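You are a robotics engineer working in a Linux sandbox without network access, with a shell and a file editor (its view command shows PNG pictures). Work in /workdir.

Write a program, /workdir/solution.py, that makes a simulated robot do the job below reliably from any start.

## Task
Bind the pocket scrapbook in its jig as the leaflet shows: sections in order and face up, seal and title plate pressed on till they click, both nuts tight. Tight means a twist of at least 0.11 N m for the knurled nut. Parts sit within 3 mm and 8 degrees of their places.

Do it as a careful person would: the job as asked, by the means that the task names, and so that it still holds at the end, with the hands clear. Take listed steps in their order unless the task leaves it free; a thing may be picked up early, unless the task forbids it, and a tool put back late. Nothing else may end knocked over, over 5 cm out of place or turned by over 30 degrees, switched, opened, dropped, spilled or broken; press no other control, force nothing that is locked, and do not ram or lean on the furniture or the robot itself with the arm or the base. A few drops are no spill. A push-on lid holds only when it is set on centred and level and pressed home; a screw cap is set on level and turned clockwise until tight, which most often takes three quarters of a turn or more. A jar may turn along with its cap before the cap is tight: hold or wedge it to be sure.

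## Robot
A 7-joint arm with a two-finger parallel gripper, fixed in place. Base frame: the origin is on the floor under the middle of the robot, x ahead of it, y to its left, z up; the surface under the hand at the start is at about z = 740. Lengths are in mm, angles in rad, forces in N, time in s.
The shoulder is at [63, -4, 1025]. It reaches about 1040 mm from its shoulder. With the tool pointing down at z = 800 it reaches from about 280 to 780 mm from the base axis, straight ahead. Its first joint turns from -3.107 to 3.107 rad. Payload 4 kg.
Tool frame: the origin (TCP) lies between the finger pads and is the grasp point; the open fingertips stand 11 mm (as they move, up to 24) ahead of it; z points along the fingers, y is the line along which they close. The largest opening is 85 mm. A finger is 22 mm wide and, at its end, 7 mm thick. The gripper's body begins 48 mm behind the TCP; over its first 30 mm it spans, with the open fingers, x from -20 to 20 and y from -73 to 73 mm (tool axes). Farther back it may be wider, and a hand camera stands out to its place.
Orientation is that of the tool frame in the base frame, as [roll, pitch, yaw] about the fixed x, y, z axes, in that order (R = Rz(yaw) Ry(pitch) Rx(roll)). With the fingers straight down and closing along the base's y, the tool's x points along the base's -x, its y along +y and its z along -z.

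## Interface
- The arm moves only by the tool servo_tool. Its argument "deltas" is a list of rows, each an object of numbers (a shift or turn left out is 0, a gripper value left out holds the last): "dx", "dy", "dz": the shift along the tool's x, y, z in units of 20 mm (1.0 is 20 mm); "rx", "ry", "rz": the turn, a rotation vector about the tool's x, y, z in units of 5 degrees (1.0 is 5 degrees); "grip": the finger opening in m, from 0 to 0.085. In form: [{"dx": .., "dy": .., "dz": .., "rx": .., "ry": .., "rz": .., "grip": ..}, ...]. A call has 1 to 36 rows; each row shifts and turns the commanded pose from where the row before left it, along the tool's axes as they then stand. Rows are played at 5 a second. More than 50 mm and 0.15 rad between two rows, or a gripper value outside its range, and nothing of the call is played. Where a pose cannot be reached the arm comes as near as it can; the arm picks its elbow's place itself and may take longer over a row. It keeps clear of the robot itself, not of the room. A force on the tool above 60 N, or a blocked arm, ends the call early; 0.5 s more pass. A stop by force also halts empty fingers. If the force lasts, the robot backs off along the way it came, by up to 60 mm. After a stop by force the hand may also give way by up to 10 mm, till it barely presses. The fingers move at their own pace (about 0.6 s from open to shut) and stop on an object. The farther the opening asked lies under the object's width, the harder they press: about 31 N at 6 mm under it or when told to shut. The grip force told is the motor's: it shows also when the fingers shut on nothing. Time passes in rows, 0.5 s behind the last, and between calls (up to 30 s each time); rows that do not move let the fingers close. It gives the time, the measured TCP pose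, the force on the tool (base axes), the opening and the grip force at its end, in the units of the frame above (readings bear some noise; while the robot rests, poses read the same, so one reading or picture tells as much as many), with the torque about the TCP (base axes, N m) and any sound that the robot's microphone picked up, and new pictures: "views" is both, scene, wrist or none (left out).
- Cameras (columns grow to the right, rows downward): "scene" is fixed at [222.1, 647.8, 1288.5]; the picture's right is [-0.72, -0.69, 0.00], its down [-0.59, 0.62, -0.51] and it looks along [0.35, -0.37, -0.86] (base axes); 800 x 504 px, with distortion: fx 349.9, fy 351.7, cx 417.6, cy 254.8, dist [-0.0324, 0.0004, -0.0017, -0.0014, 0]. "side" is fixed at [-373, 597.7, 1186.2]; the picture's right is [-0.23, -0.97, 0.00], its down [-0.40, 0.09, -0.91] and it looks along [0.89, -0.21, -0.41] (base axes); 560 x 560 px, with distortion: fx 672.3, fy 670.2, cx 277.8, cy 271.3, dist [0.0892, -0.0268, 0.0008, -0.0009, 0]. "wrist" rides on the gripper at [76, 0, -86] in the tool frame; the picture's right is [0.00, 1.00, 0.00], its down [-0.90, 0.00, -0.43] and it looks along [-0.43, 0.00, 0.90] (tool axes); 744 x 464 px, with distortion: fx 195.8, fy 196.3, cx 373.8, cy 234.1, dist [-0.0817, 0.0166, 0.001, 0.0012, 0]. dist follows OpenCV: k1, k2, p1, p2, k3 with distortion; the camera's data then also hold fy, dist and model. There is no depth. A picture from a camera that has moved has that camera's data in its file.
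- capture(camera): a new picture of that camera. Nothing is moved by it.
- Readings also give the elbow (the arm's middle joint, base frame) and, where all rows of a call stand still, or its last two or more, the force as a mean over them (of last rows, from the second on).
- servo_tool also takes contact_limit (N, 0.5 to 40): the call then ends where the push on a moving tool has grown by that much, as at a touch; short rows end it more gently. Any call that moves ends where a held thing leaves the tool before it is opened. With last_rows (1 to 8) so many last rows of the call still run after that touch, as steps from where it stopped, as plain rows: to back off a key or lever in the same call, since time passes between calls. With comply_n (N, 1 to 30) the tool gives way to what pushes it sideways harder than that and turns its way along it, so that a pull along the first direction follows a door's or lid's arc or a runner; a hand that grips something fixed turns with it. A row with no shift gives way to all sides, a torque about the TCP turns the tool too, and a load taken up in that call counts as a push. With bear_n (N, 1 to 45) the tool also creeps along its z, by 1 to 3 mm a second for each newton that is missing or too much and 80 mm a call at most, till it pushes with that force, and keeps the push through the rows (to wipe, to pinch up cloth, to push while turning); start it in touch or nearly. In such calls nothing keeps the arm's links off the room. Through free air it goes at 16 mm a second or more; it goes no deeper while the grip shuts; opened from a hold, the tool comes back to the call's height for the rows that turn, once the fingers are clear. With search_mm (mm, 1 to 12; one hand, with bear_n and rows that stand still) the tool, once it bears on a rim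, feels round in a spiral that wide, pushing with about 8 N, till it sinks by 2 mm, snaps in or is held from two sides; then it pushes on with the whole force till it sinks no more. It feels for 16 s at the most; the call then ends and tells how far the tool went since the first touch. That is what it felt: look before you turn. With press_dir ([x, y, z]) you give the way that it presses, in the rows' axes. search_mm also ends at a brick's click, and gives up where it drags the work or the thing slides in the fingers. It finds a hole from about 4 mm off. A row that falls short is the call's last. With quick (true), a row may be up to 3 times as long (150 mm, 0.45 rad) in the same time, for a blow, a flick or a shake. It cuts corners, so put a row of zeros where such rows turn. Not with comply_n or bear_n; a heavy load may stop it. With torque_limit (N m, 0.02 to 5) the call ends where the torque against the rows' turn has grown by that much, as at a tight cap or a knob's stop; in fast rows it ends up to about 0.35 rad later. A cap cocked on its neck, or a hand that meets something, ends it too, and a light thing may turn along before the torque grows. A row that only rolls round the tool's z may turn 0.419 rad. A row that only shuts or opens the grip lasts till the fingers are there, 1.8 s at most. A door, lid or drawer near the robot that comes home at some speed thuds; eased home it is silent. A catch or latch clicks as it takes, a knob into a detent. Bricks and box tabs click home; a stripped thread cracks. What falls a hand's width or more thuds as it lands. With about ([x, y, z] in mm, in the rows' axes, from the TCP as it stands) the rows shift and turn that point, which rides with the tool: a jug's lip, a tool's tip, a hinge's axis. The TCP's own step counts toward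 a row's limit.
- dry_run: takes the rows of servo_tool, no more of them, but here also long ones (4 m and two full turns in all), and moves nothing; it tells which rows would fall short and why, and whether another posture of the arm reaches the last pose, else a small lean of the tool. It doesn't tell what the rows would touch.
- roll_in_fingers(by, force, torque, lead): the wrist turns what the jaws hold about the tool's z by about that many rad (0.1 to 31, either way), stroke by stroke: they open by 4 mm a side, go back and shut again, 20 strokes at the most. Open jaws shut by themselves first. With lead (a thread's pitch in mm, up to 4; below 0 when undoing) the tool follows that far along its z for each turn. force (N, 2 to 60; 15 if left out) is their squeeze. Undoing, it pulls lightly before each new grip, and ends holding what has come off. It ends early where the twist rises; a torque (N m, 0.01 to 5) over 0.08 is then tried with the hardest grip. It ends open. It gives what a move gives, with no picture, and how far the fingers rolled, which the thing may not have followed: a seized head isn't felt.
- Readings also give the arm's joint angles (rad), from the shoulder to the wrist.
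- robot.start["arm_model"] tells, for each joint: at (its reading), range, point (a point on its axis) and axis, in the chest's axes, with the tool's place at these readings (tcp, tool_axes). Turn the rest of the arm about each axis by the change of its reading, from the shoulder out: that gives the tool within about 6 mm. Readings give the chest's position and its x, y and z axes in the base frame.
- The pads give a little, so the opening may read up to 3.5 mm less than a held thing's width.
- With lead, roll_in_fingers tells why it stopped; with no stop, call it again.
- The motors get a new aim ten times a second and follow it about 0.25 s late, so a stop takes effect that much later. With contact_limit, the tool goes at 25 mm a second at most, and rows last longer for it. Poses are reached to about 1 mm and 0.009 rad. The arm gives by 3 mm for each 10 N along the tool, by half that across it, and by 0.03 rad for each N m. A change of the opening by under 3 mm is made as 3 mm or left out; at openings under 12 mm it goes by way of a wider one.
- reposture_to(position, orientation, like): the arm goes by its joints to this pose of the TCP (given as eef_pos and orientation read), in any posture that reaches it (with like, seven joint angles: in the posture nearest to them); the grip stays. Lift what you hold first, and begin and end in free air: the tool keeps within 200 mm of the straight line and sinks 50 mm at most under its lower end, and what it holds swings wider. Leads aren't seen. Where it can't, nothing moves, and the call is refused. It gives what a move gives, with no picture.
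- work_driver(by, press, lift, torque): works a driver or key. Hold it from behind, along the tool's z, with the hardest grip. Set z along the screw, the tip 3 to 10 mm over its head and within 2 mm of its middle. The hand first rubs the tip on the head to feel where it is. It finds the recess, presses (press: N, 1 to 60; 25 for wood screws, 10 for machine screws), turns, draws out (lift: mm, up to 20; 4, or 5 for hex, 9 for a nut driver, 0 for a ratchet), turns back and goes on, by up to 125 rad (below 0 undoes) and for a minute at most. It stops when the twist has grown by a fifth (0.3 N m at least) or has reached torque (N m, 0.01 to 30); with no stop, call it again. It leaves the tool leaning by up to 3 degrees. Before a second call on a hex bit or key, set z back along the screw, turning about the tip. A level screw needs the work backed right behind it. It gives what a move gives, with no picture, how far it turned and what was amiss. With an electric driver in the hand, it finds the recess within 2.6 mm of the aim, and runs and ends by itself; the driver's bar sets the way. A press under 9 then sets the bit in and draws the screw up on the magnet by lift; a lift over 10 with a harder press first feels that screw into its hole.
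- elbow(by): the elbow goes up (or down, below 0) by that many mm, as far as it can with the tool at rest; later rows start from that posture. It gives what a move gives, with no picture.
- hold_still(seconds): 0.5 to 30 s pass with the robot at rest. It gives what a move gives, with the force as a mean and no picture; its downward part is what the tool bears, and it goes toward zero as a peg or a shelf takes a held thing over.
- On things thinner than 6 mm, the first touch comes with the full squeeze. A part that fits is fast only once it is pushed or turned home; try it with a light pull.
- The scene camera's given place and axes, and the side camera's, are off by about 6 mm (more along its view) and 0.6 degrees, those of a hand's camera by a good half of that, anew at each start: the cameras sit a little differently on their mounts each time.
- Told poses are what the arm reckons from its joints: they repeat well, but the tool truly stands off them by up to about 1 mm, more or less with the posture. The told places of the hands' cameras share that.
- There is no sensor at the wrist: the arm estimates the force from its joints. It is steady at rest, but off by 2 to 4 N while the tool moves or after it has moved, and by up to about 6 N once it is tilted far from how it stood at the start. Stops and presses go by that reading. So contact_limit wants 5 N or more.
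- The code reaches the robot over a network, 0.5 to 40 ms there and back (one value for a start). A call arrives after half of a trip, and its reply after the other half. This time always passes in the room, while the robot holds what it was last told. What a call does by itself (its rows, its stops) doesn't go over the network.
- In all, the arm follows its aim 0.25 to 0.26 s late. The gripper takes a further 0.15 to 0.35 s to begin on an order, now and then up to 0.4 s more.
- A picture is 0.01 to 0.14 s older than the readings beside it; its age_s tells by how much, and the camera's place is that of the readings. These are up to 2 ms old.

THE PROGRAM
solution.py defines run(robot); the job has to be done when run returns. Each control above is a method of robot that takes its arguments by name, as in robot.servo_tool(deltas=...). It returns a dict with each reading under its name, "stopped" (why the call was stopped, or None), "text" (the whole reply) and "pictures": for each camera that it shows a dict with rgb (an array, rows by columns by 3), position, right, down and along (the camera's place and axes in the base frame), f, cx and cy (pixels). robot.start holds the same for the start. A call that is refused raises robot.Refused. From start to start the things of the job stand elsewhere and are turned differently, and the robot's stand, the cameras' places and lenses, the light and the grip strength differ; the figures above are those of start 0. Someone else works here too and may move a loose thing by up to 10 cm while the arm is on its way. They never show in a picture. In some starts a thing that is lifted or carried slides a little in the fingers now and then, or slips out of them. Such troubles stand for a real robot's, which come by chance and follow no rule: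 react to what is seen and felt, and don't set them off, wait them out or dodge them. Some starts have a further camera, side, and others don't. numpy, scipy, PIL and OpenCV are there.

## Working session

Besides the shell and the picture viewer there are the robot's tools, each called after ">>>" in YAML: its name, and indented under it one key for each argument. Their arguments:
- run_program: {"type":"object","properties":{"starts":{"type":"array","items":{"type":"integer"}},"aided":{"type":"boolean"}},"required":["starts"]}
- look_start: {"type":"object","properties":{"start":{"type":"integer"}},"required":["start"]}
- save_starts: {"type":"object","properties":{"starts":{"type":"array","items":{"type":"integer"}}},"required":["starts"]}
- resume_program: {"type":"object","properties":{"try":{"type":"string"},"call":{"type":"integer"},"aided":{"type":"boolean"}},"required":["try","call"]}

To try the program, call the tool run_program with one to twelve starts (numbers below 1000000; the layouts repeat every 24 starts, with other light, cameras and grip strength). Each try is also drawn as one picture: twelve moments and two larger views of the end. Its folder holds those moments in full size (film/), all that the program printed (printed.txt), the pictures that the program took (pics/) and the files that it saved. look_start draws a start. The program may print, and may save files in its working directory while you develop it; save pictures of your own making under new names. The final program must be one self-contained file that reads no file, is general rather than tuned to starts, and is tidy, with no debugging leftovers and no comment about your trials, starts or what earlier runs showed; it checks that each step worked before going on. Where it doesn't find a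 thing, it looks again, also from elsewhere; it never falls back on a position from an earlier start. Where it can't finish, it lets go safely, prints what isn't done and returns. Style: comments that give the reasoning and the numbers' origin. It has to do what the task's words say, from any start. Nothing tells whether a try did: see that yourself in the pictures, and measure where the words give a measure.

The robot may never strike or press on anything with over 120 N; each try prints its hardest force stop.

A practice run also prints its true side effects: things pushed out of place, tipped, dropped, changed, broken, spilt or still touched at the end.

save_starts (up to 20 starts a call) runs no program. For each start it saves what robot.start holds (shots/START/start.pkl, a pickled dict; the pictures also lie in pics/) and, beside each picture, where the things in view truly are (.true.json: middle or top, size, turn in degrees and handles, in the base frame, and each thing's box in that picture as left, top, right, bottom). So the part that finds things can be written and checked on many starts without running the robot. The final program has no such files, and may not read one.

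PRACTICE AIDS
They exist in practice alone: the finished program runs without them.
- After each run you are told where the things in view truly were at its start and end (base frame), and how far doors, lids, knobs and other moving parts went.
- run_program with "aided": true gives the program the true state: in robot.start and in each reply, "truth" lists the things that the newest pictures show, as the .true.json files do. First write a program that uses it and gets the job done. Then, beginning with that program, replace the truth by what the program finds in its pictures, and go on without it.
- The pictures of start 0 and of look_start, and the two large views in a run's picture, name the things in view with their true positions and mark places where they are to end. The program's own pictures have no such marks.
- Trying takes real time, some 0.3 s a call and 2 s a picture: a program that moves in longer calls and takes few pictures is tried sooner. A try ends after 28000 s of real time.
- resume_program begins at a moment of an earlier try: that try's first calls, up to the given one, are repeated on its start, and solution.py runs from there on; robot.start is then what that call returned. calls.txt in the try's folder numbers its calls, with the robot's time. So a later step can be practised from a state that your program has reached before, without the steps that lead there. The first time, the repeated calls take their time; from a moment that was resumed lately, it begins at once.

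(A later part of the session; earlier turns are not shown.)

```bash
cd /workdir; rm -rf /tmp/src_055; cp -r src /tmp/src_055; cat src/30_parts.py
```

```text
# ---------------------------------------------------------------- the parts
# Sizes are measured on the kit. Each part's frame lies in the middle of its top face: x runs across the book,
# away from the spine, and y along the spine, toward the book's head.

TABLE, RACK_FLOOR, TRAY, RAILS, JIG_TOP = 740.0, 743.0, 746.0, 751.0, 758.0
POSTS = np.array([(-19.0, 35.0, 0.0), (-19.0, -35.0, 0.0)])
POST_HEIGHT = 63.0  # over the back cover's underside; the last 4 mm are a cone
BRACKET_HEIGHT = 4.8

JIG_PLATE = rectangle((50, 75), z=-0.8, piece=15)  # its rounded edge shows a little under the top
BRACKET = ((28.6, 54.7), (14.7, 54.7), (14.7, 62.7), (36.6, 62.7), (36.6, 36.7), (28.6, 36.7))
JIG_BRACKETS = joined(polygon([(sx * x, sy * y) for x, y in BRACKET], z=BRACKET_HEIGHT, sign=1)
                      for sx in (-1, 1) for sy in (-1, 1))

# Spreads for a fit (x, y, z in mm; roll, pitch, yaw in rad).
LYING = (4, 4, 4, 0.03, 0.03, 0.1)  # from one picture, which tells little of a tilt
ASKEW = (4, 4, 8, 0.12, 0.12, 0.1)
FLAT = (2, 2, 0.3, 0.002, 0.002, 0.1)  # on a surface of known height
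JUST_GRIPPED = (1, 1, 0.5, 0.015, 0.015, 0.03)
UNMOVED = (0.4, 0.4, 0.3, 0.003, 0.003, 0.005)
SWINGS = (-0.14, -0.07, 0.07, 0.14)  # rad; each step moves a board's end by what a nearby search takes in
NEARBY = (3, 2, 1.5)  # pixels; a search so short doesn't stray onto the edges of things beneath


def jig_shape(eye):
    return JIG_BRACKETS.silhouette(eye, BRACKET_HEIGHT) + JIG_PLATE.upper_rim(eye)


def posts_shape(eye, low, high):
    return joined(rod(eye, post, low, high, 2.4, piece=5) for post in POSTS)


def holes(x):
    return joined(circle((x, y, 0), 2.9, 4, weight=1.5) for y in POSTS[:, 1])


def either_way(*values):
    return (0, *(sign * value for value in values for sign in (1, -1)))


def best(fits):
    return max(fits, key=lambda fit: fit.quality)


def hole_contrast(view, pose, x, y):
    """A hole's colour against the face round it, as a logarithm."""
    hole, face = (view.colours(pose, circle((x, y, 0), radius, 2)) for radius in (1.0, 5.3))
    return np.log(hole.mean(0) / np.median(face, 0))


def brassiness(face, beyond, spared):
    """From 0 to 1. Brass has much less blue in it than the wood or table beyond, of which so many percent are spared."""
    blue, round_about = np.percentile(face[:, 2] / face[:, 0], 40), np.percentile(beyond[:, 2] / beyond[:, 0], spared)
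    return ramp(blue / round_about, 0.95, 0.7) * ramp(np.median(face[:, 1] / face[:, 0]), 0.4, 0.55)


class Part:
    """A kind of loose part: how it is seen and how it is held."""

    name = ""
    half, thick = (0.0, 0.0), 0.0
    place = (0.0, 0.0)  # in the book's frame
    flat = None  # its outline from above
    step = 1.3  # mm a pixel when a picture is searched for it; about what the hand camera gives from 250 mm
    yaws = half_turn(3)  # 1.5 degrees off moves a board's corner by one such pixel
    flips = (0.0,)  # turns that the flat outline doesn't tell apart but the full shape does
    twins = (0.0,)  # turns that pictures from afar don't tell apart
    spins = (0.0,)  # turns that make no difference to the part at all
    least = 0.5  # the quality from which a fit is believed
    upset = ()  # its form when it has fallen the wrong way up
    lean = None  # of such a form: the turn (about the jaws' length, about their line) from which it falls back
    perches = True  # whether it can come to rest on the book
    tipping_rolls = (0.2, 0.4, 0.6, 0.9)  # rad; a fit finds its way from half the step between them
    rests = ((RAILS, 2.0), (RACK_FLOOR, 1.5), (TABLE, 2.0))  # usual heights, and from how near each is taken as true
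    sides = (math.pi / 2, -math.pi / 2)  # where the hand camera may point, in the part's frame
    grip_at = (0.0, 0.0)
    width = 0.0  # between the jaws
    slack = 7.0  # between each open jaw and the part
    tips = -4.5  # the fingertips' height over the part's underside, where there is room for that
    stands = 0.0  # what stands up from its top face
    shifts = (0.0,)  # of the grip along the jaws
    rolls = (0.0,)  # degrees by which the jaws may stand askew to the part's sides
    most_level_roll = 4.0  # for a part that lies level; one finger then stands 4 mm lower on a board than the other
    most_pitch, most_roll = 6.0, 2.0  # degrees that the hand may lean when it sets the part in the book
    most_shift = 12.0  # the gripper's links are 40 mm wide, and have to go between the posts

    @property
    def small(self):
        """One picture tells neither the distance nor the tilt of a small part."""
        return max(self.half) < 20

    @property
    def spacing(self):
        """Sightings nearer together than this are of the same thing."""
        return max(min(self.half), 6.0)

    def shape(self, eye):
        return self.flat.upper_rim(eye)

    def shapes(self):
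        return [self.shape]

    def tint(self, view):
        return view

    def likeness(self, view, pose):
        """From 0 to 1: whether the colours at this pose are the part's. Edges alone fit many things."""
        return 1.0

    def fit(self, views, guess, sigma, reaches=(5, 3, 2, 1.5)):
        tinted = [self.tint(view) for view in views]
        fit = max((Fit(tinted, shape, guess, sigma, reaches) for shape in self.shapes()), key=lambda fit: fit.support)
        outlined = fit.support * min(1.0, fit.shown / 0.8)
        fit.quality = outlined * max(self.likeness(view, fit.pose) for view in views)
        fit.edges_alone = outlined - 0.2
        return fit

    def match(self, views, guess):
        return best(self.fit(views, guess.spun(flip), FLAT if self.small else LYING) for flip in self.flips)

    def hinged(self, pose):
        """Poses that keep one edge where pose has it, and swing the opposite one up or down."""
        for axis, angles in ((0, self.tipping_rolls), (1, (0.15, 0.3, 0.45))):
            for way, angle in itertools.product((-1, 1), either_way(*angles)[1:]):
                edge = way * self.half[axis] * heading(axis * math.pi / 2)
                yield pose @ swing(edge, angle * heading((1 - axis) * math.pi / 2))

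    def aslant(self, views, pose):
        """The best fit of a part that leans on something, from a level pose that has caught some of its edges."""
        return best(self.fit(views, guess.spun(flip), ASKEW) for guess in self.hinged(pose) for flip in self.flips)

    def distinct(self, fits, eye):
        """The best fit in each direction from the eye, best first."""
        kept = []
        for fit in sorted(fits, key=lambda fit: -fit.quality):
            if all(level_gap(fit.pose.along_sight(eye, k.pose.p[2]).p, k.pose.p) > self.spacing for k in kept):
                kept.append(fit)
        return kept

    def sightings(self, view, centre, half, rests, known, fallen):
        """Fits of this part in a square of the picture. rests are heights it may lie on, known are earlier poses."""
        fits = [self.fit([view], pose, FLAT if self.small else LYING) for pose in known]
        for fit in fits:  # glare or shade may hide the colours by which it was known before
            fit.quality = max(fit.quality, fit.edges_alone)
        for rest in rests:
            plan = Plan(self.tint(view), at_height(centre, rest + self.thick), half, self.step)
            guesses = plan.matches(self.flat, self.yaws, 0.3, self.spacing)
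            fits += [self.match([view], guess) for guess in guesses]
        if fallen and not self.small:
            doubtful = [fit for fit in self.distinct(fits, view.camera.p) if fit.quality < 0.75]
            nearest = sorted(doubtful, key=lambda fit: level_gap(fit.pose.p, centre) / 300 - fit.quality)
            fits += [self.aslant([view], fit.pose) for fit in nearest[:4]]
        return [fit for fit in fits if fit.quality > self.least + 0.25 * fit.pose.tilt]  # a free tilt fits more things

    def nearest(self, pose, other):
        """Of the poses that look the same as pose, the one turned most like other."""
        return min((pose.spun(turned) for turned in self.twins), key=lambda p: abs(wrap(p.yaw - other.yaw)))

    def centred(self, view, pose):
        return pose

    def resting(self, pose):
        """The height of its top, if it lies about flat on one of its usual rests."""
        flat = pose.tilt < np.interp(sum(self.half), (40, 80), (0.1, 0.04))  # the smaller, the less sure its tilt
        tops = [rest + self.thick for rest, within in self.rests if flat and abs(pose.p[2] - self.thick - rest) < within]
        return tops[0] if tops else None

    def locate(self, views, guess):
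        """The full pose from two pictures, the first from about straight above."""
        tilts = [0.12 if reach > 20 else 0.03 for reach in self.half[::-1]]  # a short side shows no tilt
        sigma, eye = (4, 4, 4, *tilts, 0.1), views[0].camera.p
        if self.small:
            above = self.centred(views[0], self.fit(views[:1], guess, FLAT).pose)
            heights = np.arange(max(above.p[2] - 14, TABLE + self.thick), above.p[2] + 15)
            z = max(heights, key=lambda z: self.fit(views[1:], above.along_sight(eye, z), UNMOVED, (1.5,)).quality)
            fit = self.fit(views, above.along_sight(eye, z), sigma, (2, 1.5))
            z = self.resting(fit.pose) or max(fit.pose.p[2], TABLE + self.thick)
            fit.pose = Pose.level(above.along_sight(eye, z).p, fit.pose.yaw)
            return fit
        guesses = [guess.along_sight(eye, guess.p[2] + rise) for rise in (-3, 0, 3)]
        fit = best([self.fit(views, guess, sigma, (7, 5, 3, 2, 1.5))] + [self.fit(views, g, sigma, NEARBY) for g in guesses])
        if fit.quality < 0.6:
            fit = best([fit, self.aslant(views, guess)])
        if self.resting(fit.pose):
            flat = fit.pose.along_sight(eye, self.resting(fit.pose))
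            fit = self.fit(views, Pose.level(flat.p, flat.yaw), FLAT, NEARBY)
        return fit

    def firmest(self, views, pose, shifts, sigma):
        return max((self.fit(views, pose @ shift, sigma, NEARBY) for shift in shifts), key=lambda fit: fit.support)

    def slips(self, side, pads):
        """How it may move in jaws that hold it at pads: down, along them, or round the line between them."""
        along, across = heading(side), heading(side + math.pi / 2)
        slips = [Pose(mm * UP) for mm in (0, -3, -6, 3)]
        if self.small:
            return slips
        return slips + [Pose(mm * along) for mm in (-8, -4, 4, 8)] + [swing(pads, a * across) for a in SWINGS]

    def in_jaws(self, view, pose, side, pads):
        """The fit of a part that was held at pose, but may have moved in the jaws."""
        along = np.abs(heading(side)[:2])
        sigma = (0.3, 0.3, 1.5, 0.005, 0.005, 0.02) if self.small else (*(1 + 2 * along), 1, *(0.05 - 0.035 * along), 0.03)
        return self.firmest([view], pose, self.slips(side, pads), sigma)

    def on_book(self, views, seat):
        """The fit of a board at its seat or stuck above it; if it isn't there, that of the board beneath."""
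        rises = (0, -self.thick, *range(4, round(JIG_TOP + POST_HEIGHT - seat.p[2]) + 6, 4))
        return self.firmest(views, seat, [Pose(rise * UP) for rise in rises], (1, 1, 1.5, 0.04, 0.06, 0.02))

    def corners(self):
        x, y = self.half
        return box_corners((-x, x), (-y, y), (0, -self.thick))

    def underside(self, inset=0.0):
        xs, ys = (np.linspace(inset - reach, reach - inset, math.ceil(reach / 2) + 1) for reach in self.half)
        return box_corners(xs, ys, (-self.thick,))


class Section(Part):
    half, thick, width = (27.0, 53.0), 4.4, 54.0
    flat = rectangle(half)
    flips = (0.0, math.pi)
    shifts = either_way(12, 24, 35, 45)
    rolls = either_way(2, 4, 8, 13, 19)

    def __init__(self, name):
        self.name = name

    def shape(self, eye):
        return self.flat.upper_rim(eye) + holes(POSTS[0, 0])

    def likeness(self, view, pose):
        """A busy print can pass for holes, so the margin between the holes must also be plain."""
        rgb, seen, _ = view.plan(pose @ Pose((POSTS[0, 0], 0, 0)), (5, 26), 1.0)
        grey = np.log(np.maximum(rgb.mean(-1), 0) + 40)
        busy = np.abs(cv2.GaussianBlur(grey, (0, 0), 0.8) - cv2.GaussianBlur(grey, (0, 0), 3))
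        pierced = max(np.abs(hole_contrast(view, pose, x, y)).max() for x, y, _ in POSTS)
        return ramp(busy[seen].mean() if seen.any() else 0.05, 0.2, 0.0) * ramp(pierced, -0.15, 0.25)


class FrontCover(Section):
    half, thick, width = (28.0, 54.0), 3.0, 56.0
    flat = rectangle(half)
    paper = polygon([(27.3, -53.1), (27.3, 53.1), (-9.5, 53.1), (-9.5, -53.1)], sign=-1)  # pale, on a dark board
    spine = polygon([(-9.5, -54), (-9.5, 54), (-28, 54), (-28, -54)])

    def shape(self, eye):
        return self.paper + self.spine.only(self.spine.out[:, 0, 0] < 0.5).upper_rim(eye) + holes(POSTS[0, 0])


class BackCover(Part):
    """It is taken by both posts: they stand clear of whatever the cover lies on or against."""

    name = "back cover"
    half, thick = (28.0, 54.0), 3.0
    paper = rectangle((24, 50), sign=-1)  # pale, inside a dark border
    border = rectangle((27.9, 53.8), sign=1, weight=0.5)
    flat = paper + border
    flips = (0.0, math.pi)
    sides = (0.0, math.pi)
    grip_at, width, slack, tips = (POSTS[0, 0], 0.0), 74.8, 5.1, 28.0
    stands = POST_HEIGHT - thick
    rolls = either_way(2)
    most_pitch = 30.0  # the posts keep the fingers well clear of the jig

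    def board(self, eye):
        return self.paper + self.border.silhouette(eye, self.thick)

    def shape(self, eye):
        return self.board(eye) + posts_shape(eye, 2, 55)

    def likeness(self, view, pose):
        border, paper = (view.colours(pose, rectangle(half)).mean(-1) for half in ((26, 52), (20, 46)))
        return ramp(np.percentile(border, 70) / np.median(paper), 0.8, 0.6)

    def slips(self, side, pads):
        """Either round post may also slide along its pad by itself."""
        return super().slips(side, pads) + [swing(post, angle * UP) for post in POSTS for angle in SWINGS]

    def match(self, views, guess):
        # A tilt swings the posts far out of place, so the board alone gives it first.
        guess = Fit(views, self.board, guess, ASKEW, (7, 5, 3, 2)).pose
        return best(self.fit(views, guess.spun(flip), LYING, (8, 5, 3, 2, 1.5)) for flip in self.flips)


class Strip(Part):
    name, place = "brass strip", (POSTS[0, 0], 0.0)
    half, thick, width, slack = (8.0, 51.0), 3.0, 16.0, 4.5
    rests = ((RAILS, 4.0), (RACK_FLOOR, 1.5), (TABLE, 2.0))  # its stand is as high as the rails
    flat = rectangle(half) + holes(0)
    twins = spins = (0.0, math.pi)
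    tipping_rolls = ()
    shifts = either_way(12, 24, 40)
    rolls = either_way(4, 8, 12, 20, 30)
    most_level_roll, most_pitch, most_roll = 12.0, 10.0, 4.0  # it is narrow, so both fingers still reach it

    def shape(self, eye):
        return rectangle(self.half).upper_rim(eye) + holes(0)

    def likeness(self, view, pose):
        face = view.colours(pose, rectangle((4, 27)))
        brassy = ramp(np.percentile(face[:, 2] / face[:, 0], 30), 1.2, 0.6)
        return brassy * ramp(max(hole_contrast(view, pose, 0, y).mean() for y in POSTS[:, 1]), 0.0, -0.5)


class Emblem(Part):
    """What is pressed into a frame on the front cover. The jaws close along the spine, clear of the posts."""

    step = 0.9
    rests = ((RAILS, 6.0), (RACK_FLOOR, 1.5), (TABLE, 2.0))  # their stands are as high as the rails
    sides = (0.0, math.pi)
    slack = 5.0
    tips = 0.5  # the fingers land on the frame, which stands 1.5 mm proud, when the emblem has just entered it
    most_pitch = 0.0


class Plate(Emblem):
    name, place = "title plate", (9.5, 24.0)
    half, thick, width = (15.0, 9.0), 5.0, 18.0
    label = rectangle((12.8, 6.9), sign=-1, piece=4, trim=1)
    flat = label
    yaws = half_turn(6)
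    twins = (0.0, math.pi)

    def shape(self, eye):
        return self.label + rectangle(self.half, piece=5, weight=0.3).upper_rim(eye)

    def shapes(self):
        """In full glare the label and the rim burn out into one white patch."""
        return [self.shape, lambda eye: rectangle(self.half, piece=4, trim=1, sign=-1)]

    def centred(self, view, pose):
        """Glare on the rim passes for an end of the label, so the ends of the lettering decide."""
        grey = np.log(np.maximum(view.plan(pose, (18, 5), 0.25)[0].mean(-1), 0) + 10)
        across, along = np.abs(np.arange(-5, 5.1, 0.25)), np.abs(np.arange(-13, 13.1, 0.25))
        ink = np.abs(grey[across > 3.7].mean(0) - grey[across <= 2].mean(0))
        scores = np.correlate(np.minimum(ink, np.median(ink[32:-32])), np.select([along > 11.1, along > 8], [-1.6, 1.0]))
        return pose @ Pose(((scores.argmax() - len(scores) // 2) * 0.25 - 0.3, 0, 0))  # it stands 0.3 mm to the right

    def reading(self, view, pose):
        """How well the picture matches its word: over 0.4 if it is the plate, and some 0.25 less if turned round."""
        word = cv2.putText(np.zeros((80, 400), np.float32), "TRAVELS", (10, 60), cv2.FONT_HERSHEY_SIMPLEX, 2, 1.0, 3)
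        word = word[word.any(1)][::-1, slice(*np.flatnonzero(word.any(0))[[0, -1]])]
        word = np.pad(cv2.resize(word, (86, 17), interpolation=cv2.INTER_AREA), 2)  # 21.5 by 4.25 mm
        ink = -np.log(np.maximum(view.plan(pose, (15, 5), 0.25)[0].mean(-1), 0) + 10)
        strokes = [cv2.GaussianBlur(picture, (0, 0), 1.8) - cv2.GaussianBlur(picture, (0, 0), 5) for picture in (ink, word)]
        return cv2.matchTemplate(*strokes, cv2.TM_CCOEFF_NORMED).max()

    def locate(self, views, guess):
        fit = super().locate(views, guess)
        reading, turned = max((np.mean([self.reading(view, fit.pose.spun(t)) for view in views]), t) for t in self.twins)
        fit.pose = fit.pose.spun(turned)
        if reading < 0.3:
            fit.quality = fit.edges_alone = 0.0
        return fit

    def likeness(self, view, pose):
        """A white label with dark lettering, in a brass rim that has much less blue in it."""
        paper, rim = (view.colours(pose, rectangle(half)) for half in ((11, 5), (14.2, 8.2)))
        lettering = view.colours(pose, line((-9, 0, 0), (9, 0, 0), UP, piece=4))
        whiter = np.median(paper[:, 2] / paper[:, 0]) - np.median(rim[:, 2] / rim[:, 0])
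        burnt_out = ramp(np.percentile(rim[:, 1], 60), 220, 250)
        return max(ramp(whiter, 0.0, 0.1), burnt_out) * ramp(lettering.mean() / np.median(paper.mean(-1)), 1.05, 0.9)


class Seal(Emblem):
    name, place = "seal", (9.5, -24.0)
    half, thick, width = (14.0, 14.0), 7.0, 28.0
    # The wax's radius every 10 degrees, with the bee upright. Its lobes tell how the seal is turned.
    radii = (13.4, 13.3, 13.1, 12.9, 12.8, 12.8, 12.8, 12.7, 12.6, 12.5, 12.5, 12.7, 13.0, 13.2, 13.1, 12.8, 12.3, 12.0,
             12.0, 12.7, 13.6, 13.6, 12.9, 12.7, 12.7, 12.8, 12.8, 12.9, 12.9, 12.8, 12.5, 12.2, 12.0, 12.2, 12.6, 13.0)
    # From afar, blur takes half a millimetre off it.
    wax = polygon([(r - 0.5) * heading(k * math.pi / 18) for k, r in enumerate(radii)], z=-1.5, trim=0, sign=1)
    flat = circle((0, 0, 0), 12.2)
    yaws = (0.0,)
    least = 0.42  # little else is so red

    def shape(self, eye):
        return self.wax.silhouette(eye, 1.0)

    def match(self, views, guess):
        return best(self.fit(views, guess.spun(angle), FLAT, NEARBY) for angle in 2 * half_turn(15))

    def nearest(self, pose, other):
        """From afar the lobes are too faint to correct the turn that was known."""
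        return Pose.level(pose.p, other.yaw)

    def locate(self, views, guess):
        fit = super().locate(views, self.match(views[:1], guess).pose)
        fit.pose = self.nearest(fit.pose, guess)
        return fit

    def close_up(self, view, guess):
        """Its pose from a picture that is taken 60 mm over it and shows the lobes, to about 2 degrees."""
        angles, reaches = 2 * half_turn(1), np.arange(9.5, 15, 0.05)
        ways, pose = np.array([heading(angle) for angle in angles]), guess
        for _ in range(4):
            colours = view.sample(view.project(pose(ways[:, None] * reaches[:, None] - 1.5 * UP)))[0] + 2
            share = np.clip(colours @ (0, 1.25, -0.25) / colours[..., 0], 0.35, 0.85)  # as in tint, for a brighter frame
            share = cv2.GaussianBlur(share, (0, 0), sigmaX=4, sigmaY=1)
            found = reaches[np.gradient(share, axis=1).argmax(1)]
            pose = pose @ Pose(2 * found @ ways / len(ways))
        lobes = np.interp(angles, angles[::5], self.radii - np.mean(self.radii), period=2 * math.pi)
        misfits = [np.minimum(np.abs(np.roll(lobes, k) + np.median(found) - found), 0.5).mean() for k in range(len(angles))]
        # A turn far from the guess has to fit clearly better.
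        return pose.spun(angles[np.argmin(misfits + 0.03 * (np.abs(wrap(angles)) > 0.3))])

    def likeness(self, view, pose):
        red, green, _ = view.colours(pose, circle((0, 0, 0), 9, 4)).T
        return ramp(np.percentile((red - green) / (red + 30), 20), 0.15, 0.35)

    def tint(self, view):
        """Red shows dark and all else pale. Brass in shade is nearly as red as the wax, but has less blue in it."""
        share = (view.rgb @ (0, 1.5, -0.5) + 2) / (view.rgb[..., 0] + 2)
        return view.recoloured(np.repeat(20 + 600 * np.clip(share[..., None] - 0.3, 0, 0.3), 3, -1))


class Nut(Part):
    name = "nut"
    half, thick, width = (8.0, 8.0), 10.5, 16.0
    bore = circle((0, 0, 0), 2.6, 4, sign=1, weight=1.5)
    flat = circle((0, 0, 0), 8) + bore
    step = 0.9
    yaws = (0.0,)
    sides = spins = np.radians(np.arange(0, 360, 15))
    tips = 1.5
    most_pitch = 0.0
    lean = (0.0, 1.25)  # it stays up to 0.99, and mostly tumbles on over its side

    def shape(self, eye):
        return circle((0, 0, 0), 8, 10).upper_rim(eye) + self.bore

    def likeness(self, view, pose):
        """A smooth face round a dark bore, and another colour beyond it on most sides."""
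        face, beyond = (np.log(view.colours(pose, circle((0, 0, 0), radius, 4))) for radius in (5.3, 10.5))
        rough = np.abs(face - (np.roll(face, 1, 0) + np.roll(face, -1, 0)) / 2).mean()  # a gleam changes smoothly
        apart = np.percentile(np.abs(beyond - np.median(face, 0)).max(-1), 30)
        return ramp(hole_contrast(view, pose, 0, 0).mean(), -0.1, -0.4) * ramp(rough, 0.14, 0.07) * ramp(apart, 0, 0.15)


class TippedNut(Part):
    """A nut that has fallen on its side; x runs along its bore."""

    name = "tipped nut"
    half, thick, width = (5.25, 8.0), 15.4, 16.0
    flat = rectangle(half, piece=4, trim=1)
    step = 0.9
    yaws = half_turn(10)
    twins = spins = sides = (0.0, math.pi)
    tips = 2.0
    lean = (0.0, 1.05)  # it stays up to 0.58

    def shape(self, eye):
        middle, bore = -self.thick / 2 * UP, heading(0) * self.half[0]
        sight = unit((eye - middle) * (0, 1, 1))
        across = np.cross(heading(0), sight)
        outlines = [line(middle + 8 * out - 0.8 * bore, middle + 8 * out + 0.8 * bore, out, 4) for out in (across, -across)]
        for end in (bore, -bore):  # of the end that faces the eye, the lower half makes the outline
            rim = [middle + end + 8 * (math.cos(a) * across + math.sin(a) * sight * np.sign((end - eye) @ end))
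                   for a in np.linspace(0.4, math.pi - 0.4, 4)]
            outlines += [line(a, b, unit(end)) for a, b in zip(rim, rim[1:])]
        return joined(outlines)

    def likeness(self, view, pose):
        return brassiness(view.colours(pose, rectangle((3, 5), z=-2, trim=0)),
                          view.colours(pose, rectangle((11, 13), z=-8, trim=0)), 25)


class StripOnEdge(Part):
    """The strip when it stands on a long edge, most likely leaning on something."""

    name = "brass strip on its edge"
    half, thick, width, slack = (1.5, 51.0), 16.0, 3.0, 6.0
    flat = rectangle((4, 51))  # seen from aside, it covers more than its own width
    twins = spins = (0.0, math.pi)
    least = 0.42
    perches, tipping_rolls, rests = False, (), ()
    tips = 9.0
    shifts, rolls, most_level_roll = Strip.shifts, Strip.rolls, Strip.most_level_roll
    lean = (0.55, 0.0)  # it stays up to 0.19, and may be held 0.21 askew

    def shape(self, eye):
        return rectangle(self.half, sign=1).silhouette(eye, self.thick)

    def tint(self, view):
        """Brass shows dark, and the rails of the racks vanish."""
        share = (view.rgb[..., 2:] + 8) / (view.rgb[..., :1] + 8)
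        return view.recoloured(np.repeat(300 * np.clip(share, 0.1, 0.7), 3, -1))

    def fit(self, views, guess, sigma, reaches=(5, 3, 2, 1.5)):
        """Its lean is left free, and then left out: jaws that take it by its top edge set it upright."""
        fit = super().fit(views, guess, (*sigma[:4], 8 * sigma[4], sigma[5]), reaches)
        fit.pose = Pose.level(fit.pose.p, fit.pose.yaw)
        return fit

    def match(self, views, guess):
        return best(self.fit(views, guess @ Pose((aside, 0, 0), turn((0, roll, 0))), LYING)
                    for aside, roll in itertools.product(either_way(8), either_way(0.5)))

    def likeness(self, view, pose):
        """It is known by the face that is turned to the eye; from above, neither is in sight."""
        way = np.sign(pose.local(view.camera.p)[0])
        face = pose @ Pose((way * self.half[0], 0, -self.thick / 2), turn((0, way * math.pi / 2, 0)))
        return max(STRIP.likeness(view, face), 0.35)


class FaceDown(Part):
    """An emblem that shows its plain brass back."""

    step = 0.9
    slack, tips = Emblem.slack, Emblem.tips
    least = 0.55
    lean = (0.0, 1.98)  # on its edge it stays up to 1.8

    def __init__(self, emblem, outline, spins):
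        self.name, self.half, self.thick, self.width = f"overturned {emblem.name}", emblem.half, emblem.thick, emblem.width
        self.outline, self.flat, self.yaws = outline, outline(0), emblem.yaws
        self.twins = self.spins = self.sides = spins

    def likeness(self, view, pose):
        """Brass that ends on all sides, unlike the strip, and has no bore, unlike a nut."""
        rgb = cv2.GaussianBlur(view.plan(pose, np.multiply(self.half, 0.7), 1.0)[0].clip(0) + 8, (0, 0), 0.7)
        grey = np.log(rgb.mean(-1))
        rough = np.abs(grey - cv2.GaussianBlur(grey, (0, 0), 2)).max()
        return brassiness(rgb.reshape(-1, 3), view.colours(pose, self.outline(3)), 6) * ramp(rough, 0.3, 0.15)


BACK, STRIP, PLATE, SEAL, NUT = BackCover(), Strip(), Plate(), Seal(), Nut()
STRIP.upset, NUT.upset = (StripOnEdge(),), (TippedNut(),)
PLATE.upset = (FaceDown(PLATE, lambda margin: rectangle(np.add(PLATE.half, margin), piece=4, trim=1), PLATE.twins),)
SEAL.upset = (FaceDown(SEAL, lambda margin: circle((0, 0, 0), SEAL.half[0] + margin, 16), NUT.spins),)
# In the leaflet's order.
BOARDS = [Section(name + " section") for name in (
    "road map", "marbled", "ledger", "bus ticket", "postage", "music", "blue patterned", "moth", "dictionary",
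    "shell")] + [FrontCover("front cover")]
```

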